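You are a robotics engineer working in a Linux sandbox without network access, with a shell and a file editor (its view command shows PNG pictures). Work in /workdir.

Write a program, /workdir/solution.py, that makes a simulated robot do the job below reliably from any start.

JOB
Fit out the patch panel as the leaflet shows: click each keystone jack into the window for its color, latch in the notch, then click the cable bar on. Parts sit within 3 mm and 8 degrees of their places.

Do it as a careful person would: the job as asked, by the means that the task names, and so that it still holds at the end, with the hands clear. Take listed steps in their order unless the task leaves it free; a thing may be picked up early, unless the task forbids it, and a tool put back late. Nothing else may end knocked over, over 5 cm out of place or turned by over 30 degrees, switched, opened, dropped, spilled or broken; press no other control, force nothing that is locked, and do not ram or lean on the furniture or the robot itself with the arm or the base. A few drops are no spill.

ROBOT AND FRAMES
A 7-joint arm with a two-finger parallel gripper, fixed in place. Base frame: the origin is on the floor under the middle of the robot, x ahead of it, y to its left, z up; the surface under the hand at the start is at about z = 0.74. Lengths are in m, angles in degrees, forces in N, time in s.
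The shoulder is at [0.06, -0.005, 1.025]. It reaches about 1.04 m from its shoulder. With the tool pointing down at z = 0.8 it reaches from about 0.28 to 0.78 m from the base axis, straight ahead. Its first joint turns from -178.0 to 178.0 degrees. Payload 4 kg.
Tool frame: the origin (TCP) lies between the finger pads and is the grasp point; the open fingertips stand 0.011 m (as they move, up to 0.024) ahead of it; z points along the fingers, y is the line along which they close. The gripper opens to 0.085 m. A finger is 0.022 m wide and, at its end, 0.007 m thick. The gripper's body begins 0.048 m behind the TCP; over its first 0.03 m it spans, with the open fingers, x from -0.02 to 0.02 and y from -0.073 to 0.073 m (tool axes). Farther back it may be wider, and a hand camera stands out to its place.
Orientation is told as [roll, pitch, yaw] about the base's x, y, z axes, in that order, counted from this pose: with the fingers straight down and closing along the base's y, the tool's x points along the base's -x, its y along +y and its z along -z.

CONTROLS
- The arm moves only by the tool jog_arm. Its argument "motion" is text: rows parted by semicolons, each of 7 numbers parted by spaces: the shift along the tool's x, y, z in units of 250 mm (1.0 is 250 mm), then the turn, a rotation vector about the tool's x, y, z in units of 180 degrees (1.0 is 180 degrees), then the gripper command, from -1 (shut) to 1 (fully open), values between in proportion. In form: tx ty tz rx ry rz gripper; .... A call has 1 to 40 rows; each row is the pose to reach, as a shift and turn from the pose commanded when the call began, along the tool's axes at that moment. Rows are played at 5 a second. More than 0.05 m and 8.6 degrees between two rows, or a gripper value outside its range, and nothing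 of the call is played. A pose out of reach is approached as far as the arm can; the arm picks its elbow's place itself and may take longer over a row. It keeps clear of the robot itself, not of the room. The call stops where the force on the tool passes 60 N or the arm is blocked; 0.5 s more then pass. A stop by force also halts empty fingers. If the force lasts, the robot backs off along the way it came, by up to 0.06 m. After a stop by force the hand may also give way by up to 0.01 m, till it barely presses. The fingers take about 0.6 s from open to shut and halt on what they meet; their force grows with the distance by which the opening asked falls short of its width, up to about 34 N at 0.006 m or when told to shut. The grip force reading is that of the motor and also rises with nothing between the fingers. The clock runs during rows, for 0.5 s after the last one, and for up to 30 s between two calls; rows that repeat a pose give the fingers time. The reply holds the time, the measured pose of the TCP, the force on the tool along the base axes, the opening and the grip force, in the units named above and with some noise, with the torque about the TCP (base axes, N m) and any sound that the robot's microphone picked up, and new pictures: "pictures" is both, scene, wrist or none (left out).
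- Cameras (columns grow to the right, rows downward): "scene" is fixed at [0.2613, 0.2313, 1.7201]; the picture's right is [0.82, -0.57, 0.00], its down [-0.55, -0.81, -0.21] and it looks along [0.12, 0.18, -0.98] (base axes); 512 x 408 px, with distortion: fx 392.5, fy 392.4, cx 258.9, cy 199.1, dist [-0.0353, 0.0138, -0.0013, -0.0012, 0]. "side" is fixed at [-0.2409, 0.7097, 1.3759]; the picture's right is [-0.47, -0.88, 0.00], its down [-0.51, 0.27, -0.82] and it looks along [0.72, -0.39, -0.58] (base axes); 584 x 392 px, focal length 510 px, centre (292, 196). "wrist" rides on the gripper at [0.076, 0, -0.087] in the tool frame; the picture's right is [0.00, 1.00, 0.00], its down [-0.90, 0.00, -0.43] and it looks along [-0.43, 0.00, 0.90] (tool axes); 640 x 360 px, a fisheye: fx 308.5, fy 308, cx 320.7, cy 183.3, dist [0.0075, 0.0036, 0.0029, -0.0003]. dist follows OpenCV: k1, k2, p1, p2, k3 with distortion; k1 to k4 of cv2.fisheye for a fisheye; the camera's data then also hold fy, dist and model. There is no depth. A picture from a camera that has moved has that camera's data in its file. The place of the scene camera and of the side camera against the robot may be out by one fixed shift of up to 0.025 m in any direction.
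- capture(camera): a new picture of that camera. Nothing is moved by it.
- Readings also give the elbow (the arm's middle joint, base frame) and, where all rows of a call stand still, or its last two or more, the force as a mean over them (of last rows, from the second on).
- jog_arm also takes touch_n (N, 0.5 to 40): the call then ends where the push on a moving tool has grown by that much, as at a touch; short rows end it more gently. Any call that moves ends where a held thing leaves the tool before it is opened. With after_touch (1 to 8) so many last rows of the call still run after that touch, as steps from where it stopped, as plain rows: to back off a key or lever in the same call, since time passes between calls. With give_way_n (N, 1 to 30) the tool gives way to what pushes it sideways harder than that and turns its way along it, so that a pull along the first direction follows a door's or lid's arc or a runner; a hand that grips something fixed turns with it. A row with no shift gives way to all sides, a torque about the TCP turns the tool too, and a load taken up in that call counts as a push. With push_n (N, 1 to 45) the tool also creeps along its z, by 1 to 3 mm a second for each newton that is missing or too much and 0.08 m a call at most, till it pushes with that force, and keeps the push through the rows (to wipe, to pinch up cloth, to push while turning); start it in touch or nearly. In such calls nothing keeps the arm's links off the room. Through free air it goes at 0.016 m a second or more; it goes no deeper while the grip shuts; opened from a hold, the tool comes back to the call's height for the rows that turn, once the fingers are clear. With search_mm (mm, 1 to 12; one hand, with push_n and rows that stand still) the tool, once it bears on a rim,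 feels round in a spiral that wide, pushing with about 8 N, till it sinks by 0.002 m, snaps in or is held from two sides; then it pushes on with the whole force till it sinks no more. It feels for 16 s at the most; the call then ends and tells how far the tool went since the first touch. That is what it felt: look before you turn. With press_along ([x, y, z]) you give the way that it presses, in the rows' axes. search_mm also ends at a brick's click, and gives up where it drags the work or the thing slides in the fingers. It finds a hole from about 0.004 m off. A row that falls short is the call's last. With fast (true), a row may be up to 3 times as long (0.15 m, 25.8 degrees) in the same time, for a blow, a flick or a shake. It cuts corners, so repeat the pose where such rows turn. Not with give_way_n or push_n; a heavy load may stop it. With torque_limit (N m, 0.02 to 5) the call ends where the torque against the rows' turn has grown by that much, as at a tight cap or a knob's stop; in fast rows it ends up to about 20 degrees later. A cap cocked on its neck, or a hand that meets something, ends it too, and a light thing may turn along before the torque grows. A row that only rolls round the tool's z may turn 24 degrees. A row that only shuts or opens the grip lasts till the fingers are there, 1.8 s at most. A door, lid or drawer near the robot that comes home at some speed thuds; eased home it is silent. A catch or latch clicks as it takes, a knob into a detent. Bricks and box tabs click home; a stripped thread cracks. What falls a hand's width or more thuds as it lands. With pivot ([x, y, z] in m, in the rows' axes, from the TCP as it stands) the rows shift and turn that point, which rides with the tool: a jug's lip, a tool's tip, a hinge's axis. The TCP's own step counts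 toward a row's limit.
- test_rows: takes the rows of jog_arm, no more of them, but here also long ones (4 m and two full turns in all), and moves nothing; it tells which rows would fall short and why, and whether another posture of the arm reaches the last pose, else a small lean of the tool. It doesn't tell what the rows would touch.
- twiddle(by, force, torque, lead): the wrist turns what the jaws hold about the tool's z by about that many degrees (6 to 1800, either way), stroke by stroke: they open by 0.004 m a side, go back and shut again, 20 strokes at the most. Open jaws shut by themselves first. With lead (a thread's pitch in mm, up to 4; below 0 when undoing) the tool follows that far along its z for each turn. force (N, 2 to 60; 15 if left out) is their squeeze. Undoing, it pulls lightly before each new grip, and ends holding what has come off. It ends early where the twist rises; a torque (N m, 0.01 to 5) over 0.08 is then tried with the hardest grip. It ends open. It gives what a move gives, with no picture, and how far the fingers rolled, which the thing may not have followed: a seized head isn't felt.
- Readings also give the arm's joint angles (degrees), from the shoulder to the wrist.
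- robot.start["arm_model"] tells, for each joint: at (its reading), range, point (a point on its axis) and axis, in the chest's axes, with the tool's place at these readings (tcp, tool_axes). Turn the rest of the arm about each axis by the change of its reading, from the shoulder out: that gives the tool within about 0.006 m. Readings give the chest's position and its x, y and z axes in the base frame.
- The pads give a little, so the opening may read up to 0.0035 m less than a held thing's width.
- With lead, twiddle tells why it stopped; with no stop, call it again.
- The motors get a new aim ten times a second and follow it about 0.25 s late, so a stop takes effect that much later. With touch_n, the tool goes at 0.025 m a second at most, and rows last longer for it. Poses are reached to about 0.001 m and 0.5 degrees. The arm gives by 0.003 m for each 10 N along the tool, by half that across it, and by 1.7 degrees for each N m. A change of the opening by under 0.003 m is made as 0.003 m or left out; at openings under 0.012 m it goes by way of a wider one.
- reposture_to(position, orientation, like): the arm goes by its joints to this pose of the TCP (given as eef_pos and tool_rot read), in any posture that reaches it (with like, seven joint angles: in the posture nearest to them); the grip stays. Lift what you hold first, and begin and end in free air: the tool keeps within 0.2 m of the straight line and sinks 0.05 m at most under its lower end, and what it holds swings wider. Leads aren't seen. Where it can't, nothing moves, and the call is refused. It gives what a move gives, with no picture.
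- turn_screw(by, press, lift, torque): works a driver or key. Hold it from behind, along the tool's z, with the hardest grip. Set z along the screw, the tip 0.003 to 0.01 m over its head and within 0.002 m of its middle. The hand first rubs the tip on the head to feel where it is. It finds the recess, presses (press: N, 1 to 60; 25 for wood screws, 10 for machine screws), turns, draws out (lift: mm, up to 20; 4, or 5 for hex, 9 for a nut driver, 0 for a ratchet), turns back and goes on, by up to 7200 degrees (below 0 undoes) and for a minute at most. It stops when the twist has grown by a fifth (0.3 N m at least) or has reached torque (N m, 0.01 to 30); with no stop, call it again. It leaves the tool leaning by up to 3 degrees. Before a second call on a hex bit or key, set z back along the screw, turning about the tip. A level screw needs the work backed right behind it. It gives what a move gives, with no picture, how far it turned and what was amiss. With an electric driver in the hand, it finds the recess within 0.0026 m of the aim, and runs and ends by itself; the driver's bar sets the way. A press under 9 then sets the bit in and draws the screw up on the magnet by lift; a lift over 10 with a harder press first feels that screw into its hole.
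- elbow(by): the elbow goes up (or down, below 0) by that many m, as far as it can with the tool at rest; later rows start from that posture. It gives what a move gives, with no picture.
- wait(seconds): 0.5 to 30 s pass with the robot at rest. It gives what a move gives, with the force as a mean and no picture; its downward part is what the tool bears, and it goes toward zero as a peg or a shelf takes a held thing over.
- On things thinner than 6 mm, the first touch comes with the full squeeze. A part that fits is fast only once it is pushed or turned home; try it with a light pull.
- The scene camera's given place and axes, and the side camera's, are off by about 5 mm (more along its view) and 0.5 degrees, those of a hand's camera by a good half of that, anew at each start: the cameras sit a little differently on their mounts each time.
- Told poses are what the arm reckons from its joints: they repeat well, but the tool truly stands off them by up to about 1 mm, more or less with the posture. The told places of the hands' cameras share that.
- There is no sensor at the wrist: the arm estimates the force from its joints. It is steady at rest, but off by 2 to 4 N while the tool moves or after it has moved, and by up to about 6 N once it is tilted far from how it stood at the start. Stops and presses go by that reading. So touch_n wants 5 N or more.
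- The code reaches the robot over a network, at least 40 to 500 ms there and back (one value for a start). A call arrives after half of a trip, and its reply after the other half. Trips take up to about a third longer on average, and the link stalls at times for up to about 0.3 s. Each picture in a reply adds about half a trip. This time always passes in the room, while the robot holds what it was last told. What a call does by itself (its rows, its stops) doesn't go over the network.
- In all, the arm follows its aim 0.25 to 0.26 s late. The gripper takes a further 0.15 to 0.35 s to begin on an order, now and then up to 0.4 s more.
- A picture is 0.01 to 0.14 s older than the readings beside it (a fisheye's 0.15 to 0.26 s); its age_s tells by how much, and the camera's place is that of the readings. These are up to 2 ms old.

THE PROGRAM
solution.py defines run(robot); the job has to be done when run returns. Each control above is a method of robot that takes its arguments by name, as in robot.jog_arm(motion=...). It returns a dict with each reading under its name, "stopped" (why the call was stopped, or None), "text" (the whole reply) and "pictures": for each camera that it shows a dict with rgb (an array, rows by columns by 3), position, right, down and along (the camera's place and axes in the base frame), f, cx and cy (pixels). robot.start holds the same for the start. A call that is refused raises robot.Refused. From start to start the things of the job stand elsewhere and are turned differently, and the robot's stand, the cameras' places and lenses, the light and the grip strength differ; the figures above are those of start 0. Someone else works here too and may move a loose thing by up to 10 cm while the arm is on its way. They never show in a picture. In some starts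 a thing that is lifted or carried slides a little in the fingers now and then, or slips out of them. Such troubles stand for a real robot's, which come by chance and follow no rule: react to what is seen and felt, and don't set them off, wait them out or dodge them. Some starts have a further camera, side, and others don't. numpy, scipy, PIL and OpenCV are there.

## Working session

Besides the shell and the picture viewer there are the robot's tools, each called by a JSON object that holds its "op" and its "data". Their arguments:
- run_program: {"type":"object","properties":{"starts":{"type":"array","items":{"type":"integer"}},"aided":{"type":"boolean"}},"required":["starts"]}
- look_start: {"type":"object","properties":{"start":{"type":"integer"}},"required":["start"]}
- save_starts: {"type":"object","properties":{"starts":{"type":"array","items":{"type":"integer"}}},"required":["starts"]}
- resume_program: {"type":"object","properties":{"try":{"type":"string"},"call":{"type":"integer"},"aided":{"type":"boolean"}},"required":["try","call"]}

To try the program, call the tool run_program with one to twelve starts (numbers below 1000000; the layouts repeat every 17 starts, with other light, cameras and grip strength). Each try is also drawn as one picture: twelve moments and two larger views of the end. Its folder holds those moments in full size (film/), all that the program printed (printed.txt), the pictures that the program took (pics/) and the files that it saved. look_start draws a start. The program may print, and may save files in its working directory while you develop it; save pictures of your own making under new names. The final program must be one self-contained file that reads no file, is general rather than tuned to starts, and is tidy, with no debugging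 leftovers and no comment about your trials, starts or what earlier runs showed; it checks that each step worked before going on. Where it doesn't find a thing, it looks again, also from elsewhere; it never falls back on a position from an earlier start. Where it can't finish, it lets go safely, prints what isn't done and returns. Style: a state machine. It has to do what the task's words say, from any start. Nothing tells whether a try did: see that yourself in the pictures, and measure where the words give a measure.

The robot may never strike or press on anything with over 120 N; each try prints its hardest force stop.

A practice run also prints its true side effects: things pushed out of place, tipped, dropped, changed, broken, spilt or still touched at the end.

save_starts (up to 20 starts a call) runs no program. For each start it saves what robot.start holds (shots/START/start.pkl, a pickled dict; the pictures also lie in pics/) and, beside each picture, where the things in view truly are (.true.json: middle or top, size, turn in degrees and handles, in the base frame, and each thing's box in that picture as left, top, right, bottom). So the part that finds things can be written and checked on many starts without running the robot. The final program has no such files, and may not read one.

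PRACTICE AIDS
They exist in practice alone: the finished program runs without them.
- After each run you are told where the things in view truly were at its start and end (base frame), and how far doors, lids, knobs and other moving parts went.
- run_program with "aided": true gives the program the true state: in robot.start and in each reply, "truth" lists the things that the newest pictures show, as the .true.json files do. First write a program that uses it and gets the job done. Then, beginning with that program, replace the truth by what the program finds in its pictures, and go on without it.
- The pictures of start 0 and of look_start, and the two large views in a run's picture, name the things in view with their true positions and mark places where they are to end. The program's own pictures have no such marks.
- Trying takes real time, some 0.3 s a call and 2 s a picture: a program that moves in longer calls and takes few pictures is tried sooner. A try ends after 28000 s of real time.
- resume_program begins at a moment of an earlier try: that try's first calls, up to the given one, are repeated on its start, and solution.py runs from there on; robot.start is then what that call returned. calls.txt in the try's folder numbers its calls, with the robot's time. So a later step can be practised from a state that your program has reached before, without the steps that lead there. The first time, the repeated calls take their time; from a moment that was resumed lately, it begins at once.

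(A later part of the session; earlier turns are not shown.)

{"op": "run_program", "data": {"starts": [46,47,48,49,50,51,52,55,56,61,1702,170006]}}

```text
start 46: the program ran to its end; ended at 941 s after 424 calls; force stops 0; side effects: none; picture: runs/036_start46/film.png
truly, at the start (base frame, m): blue keystone middle [0.422, 0.479, 0.756], turned -122.0 degrees; orange keystone middle [0.116, 0.714, 0.756], turned 146.0 degrees; green keystone middle [0.43, 0.263, 0.756], turned -42.0 degrees; white keystone middle [0.189, 0.545, 0.756], turned -106.0 degrees; red keystone middle [0.146, 0.528, 0.756], turned -180.0 degrees; yellow keystone middle [0.285, 0.301, 0.748], turned -67.0 degrees; purple keystone middle [0.228, 0.755, 0.756], turned -11.0 degrees; pink keystone middle [0.475, 0.257, 0.756], turned 88.0 degrees; cable bar middle [0.38, 0.564, 0.77], turned -45.0 degrees; patch panel middle [0.325, 0.509, 0.759], turned -45.0 degrees; panel kit board middle [0.315, 0.499, 0.748], turned -45.0 degrees
truly, at the end (base frame, m): blue keystone middle [0.268, 0.57, 0.766], turned -44.0 degrees; orange keystone middle [0.284, 0.553, 0.766], turned -45.0 degrees; green keystone middle [0.301, 0.536, 0.766], turned -45.0 degrees; white keystone middle [0.318, 0.519, 0.766], turned -45.0 degrees; red keystone middle [0.335, 0.502, 0.766], turned -45.0 degrees; yellow keystone middle [0.352, 0.485, 0.766], turned -45.0 degrees; purple keystone middle [0.369, 0.468, 0.766], turned -45.0 degrees; pink keystone middle [0.386, 0.451, 0.766], turned -45.0 degrees; cable bar middle [0.326, 0.509, 0.781], turned -45.0 degrees; patch panel middle [0.326, 0.509, 0.759], turned -45.0 degrees; panel kit board middle [0.315, 0.499, 0.748],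 turned -45.0 degrees; panel leaflet middle [0.65, 0.635, 0.873], turned -25.0 degrees
All eight jacks and the cable bar are clicked in.

start 47: the program ran to its end; ended at 1150 s after 529 calls; force stops 0; side effects: none; picture: runs/036_start47/film.png
truly, at the start (base frame, m): blue keystone middle [0.428, 0.199, 0.756], turned -56.0 degrees; orange keystone middle [0.248, 0.59, 0.756], turned -73.0 degrees; green keystone middle [0.596, 0.271, 0.756], turned 95.0 degrees; white keystone middle [0.252, 0.43, 0.756], turned 92.0 degrees; red keystone middle [0.074, 0.522, 0.756], turned 160.0 degrees; yellow keystone middle [0.594, 0.376, 0.748], turned 48.0 degrees; purple keystone middle [0.285, 0.571, 0.756], turned -32.0 degrees; pink keystone middle [0.455, 0.131, 0.756], turned 3.0 degrees; cable bar middle [0.427, 0.467, 0.757], turned -39.0 degrees; panel kit board middle [0.35, 0.392, 0.748], turned -45.0 degrees; patch panel middle [0.361, 0.403, 0.759], turned -45.0 degrees
truly, at the end (base frame, m): blue keystone middle [0.302, 0.464, 0.766], turned -45.0 degrees; orange keystone middle [0.319, 0.447, 0.766], turned -45.0 degrees; green keystone middle [0.336, 0.43, 0.766], turned -45.0 degrees; white keystone middle [0.353, 0.414, 0.766], turned -45.0 degrees; red keystone middle [0.37, 0.397, 0.766], turned -45.0 degrees; yellow keystone middle [0.387, 0.38, 0.766], turned -45.0 degrees; purple keystone middle [0.404, 0.363, 0.766], turned -45.0 degrees; pink keystone middle [0.421, 0.346, 0.766], turned -45.0 degrees; cable bar middle [0.361, 0.404, 0.781], turned 135.0 degrees; patch panel middle [0.361, 0.404, 0.759], turned -45.0 degrees; panel kit board middle [0.35, 0.393, 0.748], turned -45.0 degrees; panel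 leaflet middle [0.698, 0.498, 0.873], turned -36.0 degrees
cable bar: stopped in row 3: the held thing left the tool; the commanded pose is now the measured one
All eight jacks and the cable bar are clicked in.

start 48: the program ran to its end; ended at 887 s after 414 calls; force stops 0; side effects: none; picture: runs/036_start48/film.png
truly, at the start (base frame, m): blue keystone middle [0.264, 0.387, 0.756], turned 115.0 degrees; orange keystone middle [0.122, 0.815, 0.753], turned 135.0 degrees; green keystone middle [0.385, 0.314, 0.756], turned 152.0 degrees; white keystone middle [0.166, 0.759, 0.756], turned 69.0 degrees; red keystone middle [0.039, 0.703, 0.756], turned 13.0 degrees; yellow keystone middle [0.474, 0.573, 0.748], turned 54.0 degrees; purple keystone middle [0.038, 0.58, 0.752], turned -149.0 degrees; pink keystone middle [0.514, 0.401, 0.756], turned 57.0 degrees; cable bar middle [0.344, 0.599, 0.77], turned -45.0 degrees; panel kit board middle [0.279, 0.534, 0.748], turned -45.0 degrees; patch panel middle [0.29, 0.544, 0.759], turned -45.0 degrees
truly, at the end (base frame, m): blue keystone middle [0.231, 0.605, 0.766], turned -44.0 degrees; orange keystone middle [0.248, 0.588, 0.766], turned -45.0 degrees; green keystone middle [0.265, 0.571, 0.766], turned -44.0 degrees; white keystone middle [0.282, 0.555, 0.766], turned -45.0 degrees; red keystone middle [0.299, 0.538, 0.766], turned -44.0 degrees; yellow keystone middle [0.316, 0.521, 0.766], turned -45.0 degrees; purple keystone middle [0.333, 0.504, 0.766], turned -44.0 degrees; pink keystone middle [0.35, 0.487, 0.766], turned -45.0 degrees; cable bar middle [0.29, 0.545, 0.781], turned -45.0 degrees; patch panel middle [0.29, 0.545, 0.759], turned -45.0 degrees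; panel kit board middle [0.279, 0.534, 0.748], turned -45.0 degrees; panel leaflet middle [0.64, 0.698, 0.873], turned -38.0 degrees
All eight jacks and the cable bar are clicked in.

start 49: the program ran to its end; ended at 993 s after 483 calls; force stops 0; side effects: none; picture: runs/036_start49/film.png
truly, at the start (base frame, m): blue keystone middle [0.33, 0.125, 0.751], turned -166.0 degrees; orange keystone middle [0.534, 0.543, 0.752], turned 90.0 degrees; green keystone middle [0.388, -0.031, 0.756], turned -148.0 degrees; white keystone middle [0.374, 0.491, 0.756], turned 88.0 degrees; red keystone middle [0.576, 0.371, 0.756], turned -7.0 degrees; yellow keystone middle [0.618, 0.151, 0.748], turned -89.0 degrees; purple keystone middle [0.438, 0.542, 0.752], turned 90.0 degrees; pink keystone middle [0.46, -0.082, 0.753], turned -109.0 degrees; cable bar middle [0.553, 0.176, 0.757], turned 90.0 degrees; patch panel middle [0.49, 0.23, 0.759], turned -90.0 degrees; panel kit board middle [0.475, 0.23, 0.748], turned -90.0 degrees; panel leaflet middle [0.786, 0.24, 0.873], turned -77.0 degrees
truly, at the end (base frame, m): blue keystone middle [0.491, 0.315, 0.766], turned -89.0 degrees; orange keystone middle [0.491, 0.291, 0.766], turned -90.0 degrees; green keystone middle [0.491, 0.267, 0.766], turned -90.0 degrees; white keystone middle [0.491, 0.243, 0.766], turned -90.0 degrees; red keystone middle [0.491, 0.219, 0.766], turned -89.0 degrees; yellow keystone middle [0.491, 0.195, 0.766], turned -90.0 degrees; purple keystone middle [0.492, 0.171, 0.766], turned -90.0 degrees; pink keystone middle [0.492, 0.147, 0.766], turned -90.0 degrees; cable bar middle [0.49, 0.231, 0.781], turned 90.0 degrees; patch panel middle [0.49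, 0.231, 0.759], turned -90.0 degrees; panel kit board middle [0.475, 0.23, 0.748], turned -90.0 degrees; panel leaflet middle [0.786, 0.24, 0.873], turned -77.0 degrees
pink: stopped in row 4: the held thing left the tool; the commanded pose is now the measured one
All eight jacks and the cable bar are clicked in.

start 50: the program ran to its end; ended at 1047 s after 497 calls; force stops 0; side effects: none; picture: runs/036_start50/film.png
truly, at the start (base frame, m): blue keystone middle [0.413, 0.126, 0.756], turned -32.0 degrees; orange keystone middle [0.659, 0.213, 0.754], turned 0.0 degrees; green keystone middle [0.637, -0.132, 0.752], turned -75.0 degrees; white keystone middle [0.406, 0.313, 0.756], turned 143.0 degrees; red keystone middle [0.564, 0.445, 0.756], turned -137.0 degrees; yellow keystone middle [0.601, 0.002, 0.756], turned -66.0 degrees; purple keystone middle [0.447, 0.297, 0.756], turned 80.0 degrees; pink keystone middle [0.64, -0.075, 0.756], turned -74.0 degrees; cable bar middle [0.691, 0.174, 0.753], turned 60.0 degrees; patch panel middle [0.54, 0.18, 0.759], turned -90.0 degrees; panel kit board middle [0.525, 0.18, 0.748], turned -90.0 degrees
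truly, at the end (base frame, m): blue keystone middle [0.542, 0.265, 0.766], turned -90.0 degrees; orange keystone middle [0.542, 0.241, 0.766], turned -90.0 degrees; green keystone middle [0.542, 0.217, 0.766], turned -90.0 degrees; white keystone middle [0.542, 0.193, 0.766], turned -90.0 degrees; red keystone middle [0.542, 0.169, 0.766], turned -90.0 degrees; yellow keystone middle [0.542, 0.145, 0.766], turned -90.0 degrees; purple keystone middle [0.542, 0.121, 0.766], turned -90.0 degrees; pink keystone middle [0.542, 0.097, 0.766], turned -90.0 degrees; cable bar middle [0.541, 0.181, 0.781], turned 90.0 degrees; patch panel middle [0.541, 0.181, 0.759], turned -90.0 degrees; panel kit board middle [0.525, 0.18, 0.748], turned -90.0 degrees; panel leaflet middle [0.898, 0.035, 0.873], turned -87.0 degrees
All eight jacks and the cable bar are clicked in.

start 51: the program ran to its end; ended at 1090 s after 520 calls; force stops 0; side effects: none; picture: runs/036_start51/film.png
truly, at the start (base frame, m): blue keystone middle [0.339, 0.318, 0.756], turned 96.0 degrees; orange keystone middle [0.201, 0.457, 0.756], turned 12.0 degrees; green keystone middle [0.643, 0.299, 0.756], turned 167.0 degrees; white keystone middle [0.249, 0.427, 0.756], turned 34.0 degrees; red keystone middle [0.308, 0.713, 0.751], turned 16.0 degrees; yellow keystone middle [0.606, 0.347, 0.756], turned 144.0 degrees; purple keystone middle [0.445, 0.58, 0.751], turned 65.0 degrees; pink keystone middle [0.558, 0.27, 0.756], turned 65.0 degrees; cable bar middle [0.566, 0.483, 0.752], turned -9.0 degrees; panel kit board middle [0.385, 0.428, 0.748], turned -45.0 degrees; patch panel middle [0.396, 0.438, 0.759], turned -45.0 degrees
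truly, at the end (base frame, m): blue keystone middle [0.338, 0.499, 0.766], turned -45.0 degrees; orange keystone middle [0.355, 0.482, 0.766], turned -45.0 degrees; green keystone middle [0.371, 0.465, 0.766], turned -45.0 degrees; white keystone middle [0.388, 0.448, 0.766], turned -45.0 degrees; red keystone middle [0.405, 0.431, 0.766], turned -45.0 degrees; yellow keystone middle [0.422, 0.414, 0.766], turned -45.0 degrees; purple keystone middle [0.439, 0.397, 0.766], turned -45.0 degrees; pink keystone middle [0.456, 0.38, 0.766], turned -45.0 degrees; cable bar middle [0.396, 0.439, 0.781], turned 135.0 degrees; patch panel middle [0.396, 0.439, 0.759], turned -45.0 degrees; panel kit board middle [0.386, 0.428, 0.748], turned -45.0 degrees; panel leaflet middle [0.69, 0.65, 0.873], turned -47.0 degrees
All eight jacks and the cable bar are clicked in.

start 52: the program ran to its end; ended at 947 s after 462 calls; force stops 0; side effects: none; picture: runs/036_start52/film.png
truly, at the start (base frame, m): blue keystone middle [0.222, 0.293, 0.756], turned 87.0 degrees; orange keystone middle [-0.013, 0.571, 0.756], turned 105.0 degrees; green keystone middle [0.304, 0.209, 0.756], turned -7.0 degrees; white keystone middle [0.152, 0.621, 0.756], turned -99.0 degrees; red keystone middle [0.082, 0.729, 0.756], turned 159.0 degrees; yellow keystone middle [0.291, 0.34, 0.756], turned -176.0 degrees; purple keystone middle [0.03, 0.771, 0.756], turned 148.0 degrees; pink keystone middle [0.429, 0.375, 0.756], turned 173.0 degrees; cable bar middle [0.32, 0.552, 0.753], turned -7.0 degrees; patch panel middle [0.184, 0.509, 0.759], turned -45.0 degrees; panel kit board middle [0.173, 0.499, 0.748], turned -45.0 degrees
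truly, at the end (base frame, m): blue keystone middle [0.125, 0.57, 0.766], turned -45.0 degrees; orange keystone middle [0.142, 0.553, 0.766], turned -45.0 degrees; green keystone middle [0.159, 0.536, 0.766], turned -45.0 degrees; white keystone middle [0.176, 0.519, 0.766], turned -45.0 degrees; red keystone middle [0.193, 0.502, 0.766], turned -45.0 degrees; yellow keystone middle [0.21, 0.486, 0.766], turned -45.0 degrees; purple keystone middle [0.227, 0.469, 0.766], turned -45.0 degrees; pink keystone middle [0.244, 0.452, 0.766], turned -45.0 degrees; cable bar middle [0.184, 0.51, 0.781], turned 135.0 degrees; patch panel middle [0.184, 0.51, 0.759], turned -45.0 degrees; panel kit board middle [0.173, 0.499, 0.748], turned -45.0 degrees; panel leaflet middle [0.543, 0.677, 0.873], turned -33.0 degrees
All eight jacks and the cable bar are clicked in.

start 55: the program ran to its end; ended at 1125 s after 479 calls; force stops 0; side effects: none; picture: runs/036_start55/film.png
truly, at the start (base frame, m): blue keystone middle [0.347, 0.235, 0.756], turned -50.0 degrees; orange keystone middle [0.197, 0.43, 0.756], turned 164.0 degrees; green keystone middle [0.607, 0.267, 0.756], turned -155.0 degrees; white keystone middle [0.264, 0.416, 0.756], turned 8.0 degrees; red keystone middle [0.253, 0.631, 0.756], turned -31.0 degrees; yellow keystone middle [0.472, 0.292, 0.756], turned -132.0 degrees; purple keystone middle [0.148, 0.422, 0.756], turned -153.0 degrees; pink keystone middle [0.528, 0.13, 0.753], turned -45.0 degrees; cable bar middle [0.508, 0.422, 0.753], turned 114.0 degrees; patch panel middle [0.361, 0.403, 0.759], turned -45.0 degrees; panel kit board middle [0.35, 0.392, 0.748], turned -45.0 degrees; panel leaflet middle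 [0.668, 0.574, 0.873], turned -41.0 degrees
truly, at the end (base frame, m): blue keystone middle [0.303, 0.464, 0.766], turned -45.0 degrees; orange keystone middle [0.32, 0.447, 0.766], turned -45.0 degrees; green keystone middle [0.337, 0.43, 0.766], turned -45.0 degrees; white keystone middle [0.354, 0.413, 0.766], turned -45.0 degrees; red keystone middle [0.371, 0.396, 0.766], turned -45.0 degrees; yellow keystone middle [0.388, 0.379, 0.766], turned -45.0 degrees; purple keystone middle [0.405, 0.362, 0.766], turned -45.0 degrees; pink keystone middle [0.422, 0.345, 0.766], turned -45.0 degrees; cable bar middle [0.361, 0.404, 0.781], turned 135.0 degrees; patch panel middle [0.361, 0.404, 0.759], turned -45.0 degrees; panel kit board middle [0.35, 0.393, 0.748], turned -45.0 degrees; panel leaflet middle [0.668, 0.574, 0.873], turned -41.0 degrees
All eight jacks and the cable bar are clicked in.

start 56: the program ran to its end; ended at 1253 s after 601 calls; force stops 0; side effects: none; picture: runs/036_start56/film.png
truly, at the start (base frame, m): blue keystone middle [0.484, 0.308, 0.756], turned -37.0 degrees; orange keystone middle [0.056, 0.556, 0.756], turned -170.0 degrees; green keystone middle [0.615, 0.318, 0.754], turned 63.0 degrees; white keystone middle [0.208, 0.364, 0.756], turned -100.0 degrees; red keystone middle [0.259, 0.583, 0.756], turned -165.0 degrees; yellow keystone middle [0.513, 0.438, 0.748], turned 36.0 degrees; purple keystone middle [0.104, 0.507, 0.756], turned -145.0 degrees; pink keystone middle [0.434, 0.183, 0.756], turned 125.0 degrees; cable bar middle [0.42, 0.557, 0.752], turned 159.0 degrees; patch panel middle [0.325, 0.438, 0.759], turned -45.0 degrees; panel kit board middle [0.315, 0.428, 0.748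], turned -45.0 degrees
truly, at the end (base frame, m): blue keystone middle [0.267, 0.499, 0.766], turned -45.0 degrees; orange keystone middle [0.284, 0.482, 0.766], turned -45.0 degrees; green keystone middle [0.301, 0.465, 0.766], turned -45.0 degrees; white keystone middle [0.318, 0.448, 0.766], turned -45.0 degrees; red keystone middle [0.335, 0.431, 0.766], turned -45.0 degrees; yellow keystone middle [0.352, 0.414, 0.766], turned -45.0 degrees; purple keystone middle [0.369, 0.397, 0.766], turned -45.0 degrees; pink keystone middle [0.386, 0.38, 0.766], turned -45.0 degrees; cable bar middle [0.326, 0.439, 0.781], turned 135.0 degrees; patch panel middle [0.326, 0.439, 0.759], turned -45.0 degrees; panel kit board middle [0.315, 0.428, 0.748], turned -45.0 degrees; panel leaflet middle [0.591, 0.698, 0.873], turned -37.0 degrees
orange: stopped in row 13: the held thing left the tool; the commanded pose is now the measured one
green: stopped in row 17: the held thing left the tool; the commanded pose is now the measured one
purple: stopped in row 19: the held thing left the tool; the commanded pose is now the measured one
pink: stopped in row 6: the held thing left the tool; the commanded pose is now the measured one
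All eight jacks and the cable bar are clicked in.

start 61: the program ran to its end; ended at 1253 s after 560 calls; force stops 0; side effects: none; picture: runs/036_start61/film.png
truly, at the start (base frame, m): blue keystone middle [0.298, 0.353, 0.756], turned -78.0 degrees; orange keystone middle [0.208, 0.722, 0.756], turned -6.0 degrees; green keystone middle [0.411, 0.247, 0.756], turned -51.0 degrees; white keystone middle [0.19, 0.686, 0.756], turned -67.0 degrees; red keystone middle [0.217, 0.788, 0.753], turned 41.0 degrees; yellow keystone middle [0.344, 0.328, 0.756], turned -47.0 degrees; purple keystone middle [0.337, 0.665, 0.754], turned 45.0 degrees; pink keystone middle [0.343, 0.278, 0.753], turned -135.0 degrees; cable bar middle [0.438, 0.544, 0.754], turned -18.0 degrees
truly, at the end (base frame, m): blue keystone middle [0.232, 0.606, 0.766], turned -45.0 degrees; orange keystone middle [0.248, 0.589, 0.766], turned -45.0 degrees; green keystone middle [0.265, 0.572, 0.766], turned -45.0 degrees; white keystone middle [0.282, 0.555, 0.766], turned -45.0 degrees; red keystone middle [0.299, 0.538, 0.766], turned -45.0 degrees; yellow keystone middle [0.316, 0.521, 0.766], turned -45.0 degrees; purple keystone middle [0.333, 0.504, 0.766], turned -45.0 degrees; pink keystone middle [0.35, 0.487, 0.766], turned -45.0 degrees; cable bar middle [0.29, 0.546, 0.781], turned 135.0 degrees; patch panel middle [0.29, 0.546, 0.759], turned -45.0 degrees; panel kit board middle [0.279, 0.534, 0.748], turned -45.0 degrees; panel leaflet middle [0.611, 0.758, 0.873], turned -36.0 degrees
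white: stopped in row 9: the held thing left the tool; the commanded pose is now the measured one
red: stopped in row 23: the held thing left the tool; the commanded pose is now the measured one
cable bar: stopped in row 15: the held thing left the tool; the commanded pose is now the measured one
All eight jacks and the cable bar are clicked in.

start 1702: the program ran to its end; ended at 1150 s after 498 calls; force stops 0; side effects: none; picture: runs/036_start1702/film.png
truly, at the start (base frame, m): blue keystone middle [0.571, 0.294, 0.756], turned -1.0 degrees; orange keystone middle [0.361, 0.426, 0.756], turned 17.0 degrees; green keystone middle [0.648, 0.262, 0.756], turned 146.0 degrees; white keystone middle [0.506, 0.566, 0.753], turned 45.0 degrees; red keystone middle [0.346, 0.626, 0.756], turned 36.0 degrees; yellow keystone middle [0.608, 0.354, 0.756], turned 18.0 degrees; purple keystone middle [0.264, 0.414, 0.751], turned -139.0 degrees; pink keystone middle [0.722, 0.305, 0.756], turned 119.0 degrees; cable bar middle [0.521, 0.493, 0.77], turned -45.0 degrees; patch panel middle [0.467, 0.438, 0.759], turned -45.0 degrees; panel kit board middle [0.456, 0.428, 0.748], turned -45.0 degrees
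truly, at the end (base frame, m): blue keystone middle [0.409, 0.499, 0.766], turned -45.0 degrees; orange keystone middle [0.426, 0.482, 0.766], turned -45.0 degrees; green keystone middle [0.443, 0.466, 0.766], turned -45.0 degrees; white keystone middle [0.46, 0.449, 0.766], turned -45.0 degrees; red keystone middle [0.477, 0.432, 0.766], turned -45.0 degrees; yellow keystone middle [0.493, 0.415, 0.766], turned -45.0 degrees; purple keystone middle [0.51, 0.398, 0.766], turned -45.0 degrees; pink keystone middle [0.527, 0.381, 0.766], turned -45.0 degrees; cable bar middle [0.467, 0.439, 0.781], turned -45.0 degrees; patch panel middle [0.467, 0.439, 0.759], turned -45.0 degrees; panel kit board middle [0.456, 0.428, 0.748], turned -45.0 degrees; panel leaflet middle [0.685, 0.641, 0.873], turned -53.0 degrees
All eight jacks and the cable bar are clicked in.

start 170006: the program ran to its end; ended at 1018 s after 455 calls; force stops 0; side effects: none; picture: runs/036_start170006/film.png
truly, at the start (base frame, m): blue keystone middle [0.327, 0.58, 0.756], turned -18.0 degrees; orange keystone middle [0.194, 0.432, 0.754], turned -135.0 degrees; green keystone middle [0.397, 0.257, 0.756], turned -60.0 degrees; white keystone middle [0.107, 0.533, 0.756], turned -104.0 degrees; red keystone middle [0.16, 0.545, 0.756], turned 2.0 degrees; yellow keystone middle [0.355, 0.553, 0.756], turned 53.0 degrees; purple keystone middle [0.183, 0.758, 0.756], turned 162.0 degrees; pink keystone middle [0.431, 0.354, 0.756], turned -41.0 degrees; cable bar middle [0.457, 0.531, 0.755], turned 128.0 degrees; patch panel middle [0.29, 0.544, 0.759], turned -45.0 degrees; panel kit board middle [0.279, 0.534, 0.748], turned -45.0 degrees
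truly, at the end (base frame, m): blue keystone middle [0.232, 0.605, 0.766], turned -45.0 degrees; orange keystone middle [0.249, 0.588, 0.766], turned -45.0 degrees; green keystone middle [0.266, 0.571, 0.766], turned -45.0 degrees; white keystone middle [0.283, 0.554, 0.766], turned -45.0 degrees; red keystone middle [0.3, 0.537, 0.766], turned -45.0 degrees; yellow keystone middle [0.317, 0.52, 0.766], turned -45.0 degrees; purple keystone middle [0.334, 0.503, 0.766], turned -45.0 degrees; pink keystone middle [0.351, 0.486, 0.766], turned -45.0 degrees; cable bar middle [0.291, 0.545, 0.781], turned 135.0 degrees; patch panel middle [0.291, 0.545, 0.759], turned -45.0 degrees; panel kit board middle [0.28, 0.534, 0.748], turned -45.0 degrees; panel leaflet middle [0.543, 0.719, 0.873], turned -35.0 degrees
All eight jacks and the cable bar are clicked in.
```

View /workdir/runs/036_start61/film.png

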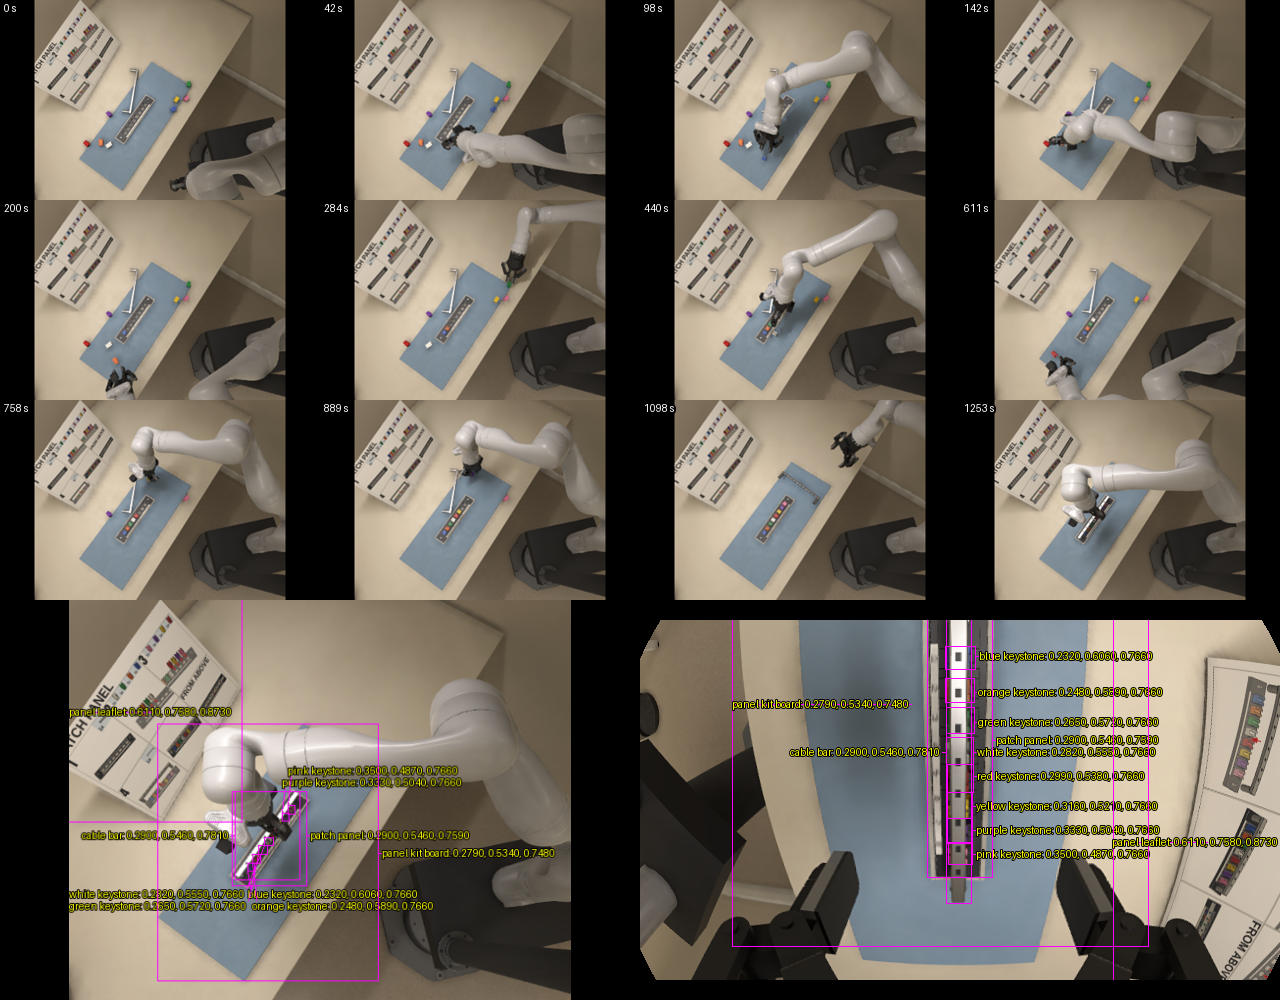

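View /workdir/runs/036_start56/film.png

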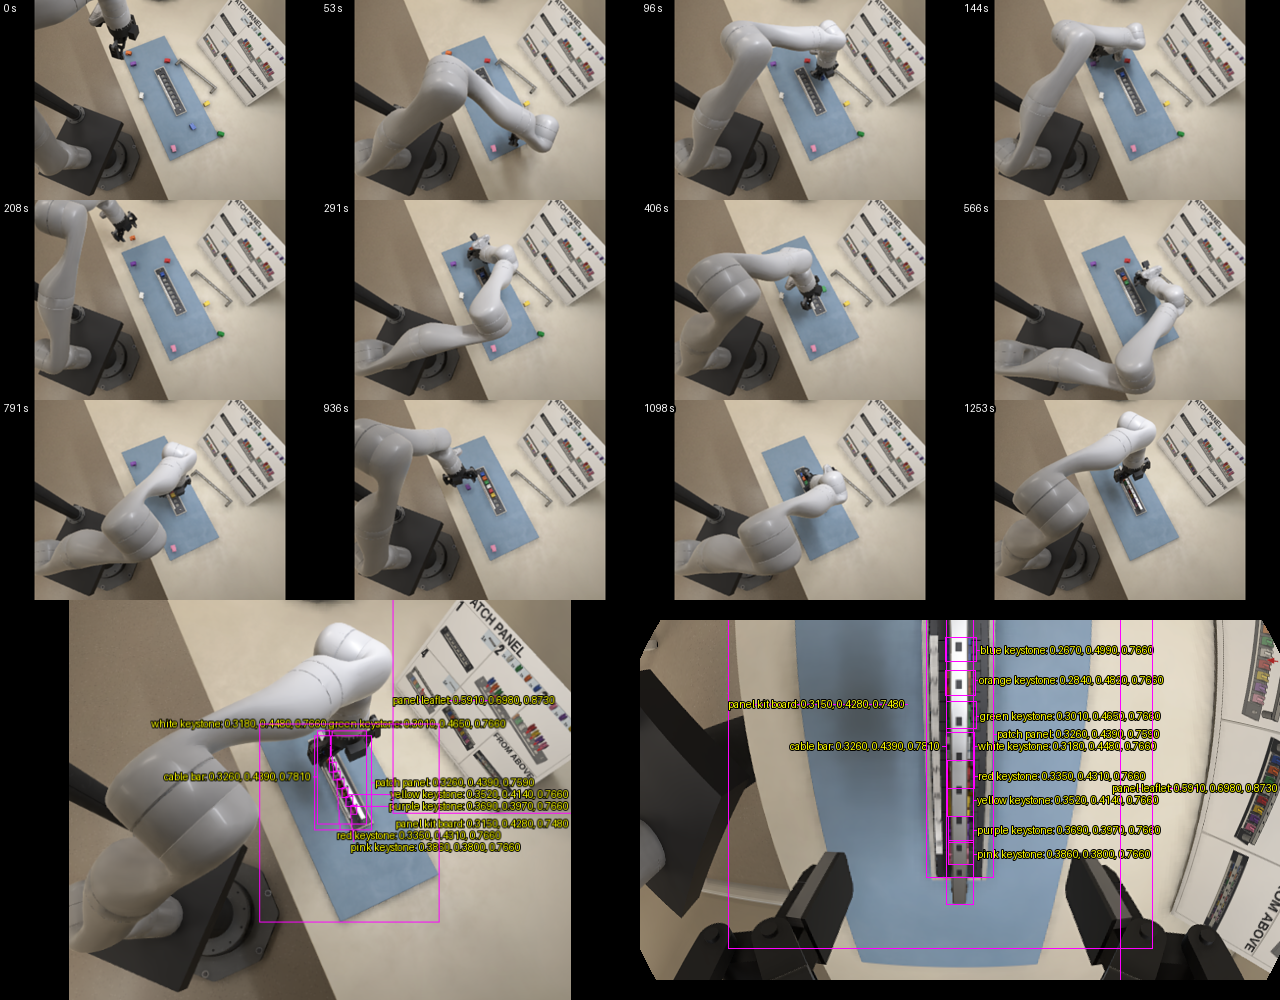

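```bash
cd /workdir && cmp solution.py dev/final_candidate1.py && echo same; grep -n "^import\|^from" solution.py; grep -n "print(" solution.py; grep -c "held thing left" runs/036_*/printed.txt; grep -n "#" solution.py | grep -v "# ---" | cut -c1-170
```

```text
same
7:import collections
8:import functools
9:import itertools
11:import cv2
12:import numpy as np
13:from scipy.optimize import least_squares
14:from scipy.spatial import cKDTree
15:from scipy.spatial.transform import Rotation
1433:                print(f"{self.name or 'panel'}: {trouble}")
1892:            print(f"could not move clear: {refusal}")
1895:            print("Not done: " + ", ".join(missing))
1897:            print(f"All parts are in their places, but only {arm.latched} of {len(ORDER)} were heard to latch.")
1899:            print("All eight jacks and the cable bar are clicked in.")
runs/036_start170006/printed.txt:0
runs/036_start1702/printed.txt:0
runs/036_start46/printed.txt:0
runs/036_start47/printed.txt:1
runs/036_start48/printed.txt:0
runs/036_start49/printed.txt:1
runs/036_start50/printed.txt:0
runs/036_start51/printed.txt:0
runs/036_start52/printed.txt:0
runs/036_start55/printed.txt:0
runs/036_start56/printed.txt:4
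runs/036_start61/printed.txt:3
27:# The kit
30:# The leaflet's colours for windows 1 to 8, which is also its order of assembly.
34:# Panel frame: origin in the middle of the plate's top, x from window 1 to 8, y toward the notches.
45:# Jack frame: origin in the middle of the nose's face, z toward the toothed rear, y toward the latch.
51:# Bar frame: origin midway between the feet, x along the rail, z from the feet to the rail.
54:LYING_ROLL = 99  # on its side it rests on the rail, with its feet in the air
72:# Poses and shapes
187:# The hand and the arm
300:        self.clicks = self.pops = 0  # how often a latch was heard to take, and to let go
366:# Pictures
484:# Finding the board and the panel
618:# Fitting a part's pose to pictures
621:# Chroma of the plastics, counted from that of the blue board, so that the camera's cast drops out.
626:# Stages of a fit: the probes' distance from an edge, and the picture's blur in pixels.
863:# Surveying the table
961:# Room to move
964:# The hand may come this much closer to what it works on top of than to things beside it.
1124:# Choosing the grip and where to take a part
1127:# hold: the tool's pose in the part's frame; width: what the fingers close on;
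1128:# use: what the grip is good for (seat, stand, move, roll, haul or rough).
1130:# action: seat, roll or move; start, goal: the part's poses when it is taken and let go;
1131:# way: the tool's poses in a roll.
1394:# The job
1416:        self.wanted = None    # the part whose turn it is
1417:        self.name = None      # the part being handled: the wanted one, or one that is in its way
1419:        self.held = None      # its pose in the tool frame while it is in the fingers
1420:        self.leads = {}       # for each jack, the places where it may be
1421:        self.misses = [np.zeros(3)]  # how far from the aim the windows were felt to be, along the tool's axes
1422:        self.fumbles = 0      # picks that have failed in a row
1432:            except (Setback, self.robot.Refused, ValueError) as trouble:  # ValueError: a fit with too little to go on
1775:        trust = np.interp(np.linalg.norm(slide), (2 * MM, 4 * MM), (0.25, 1))  # a small slide may be only noise
```

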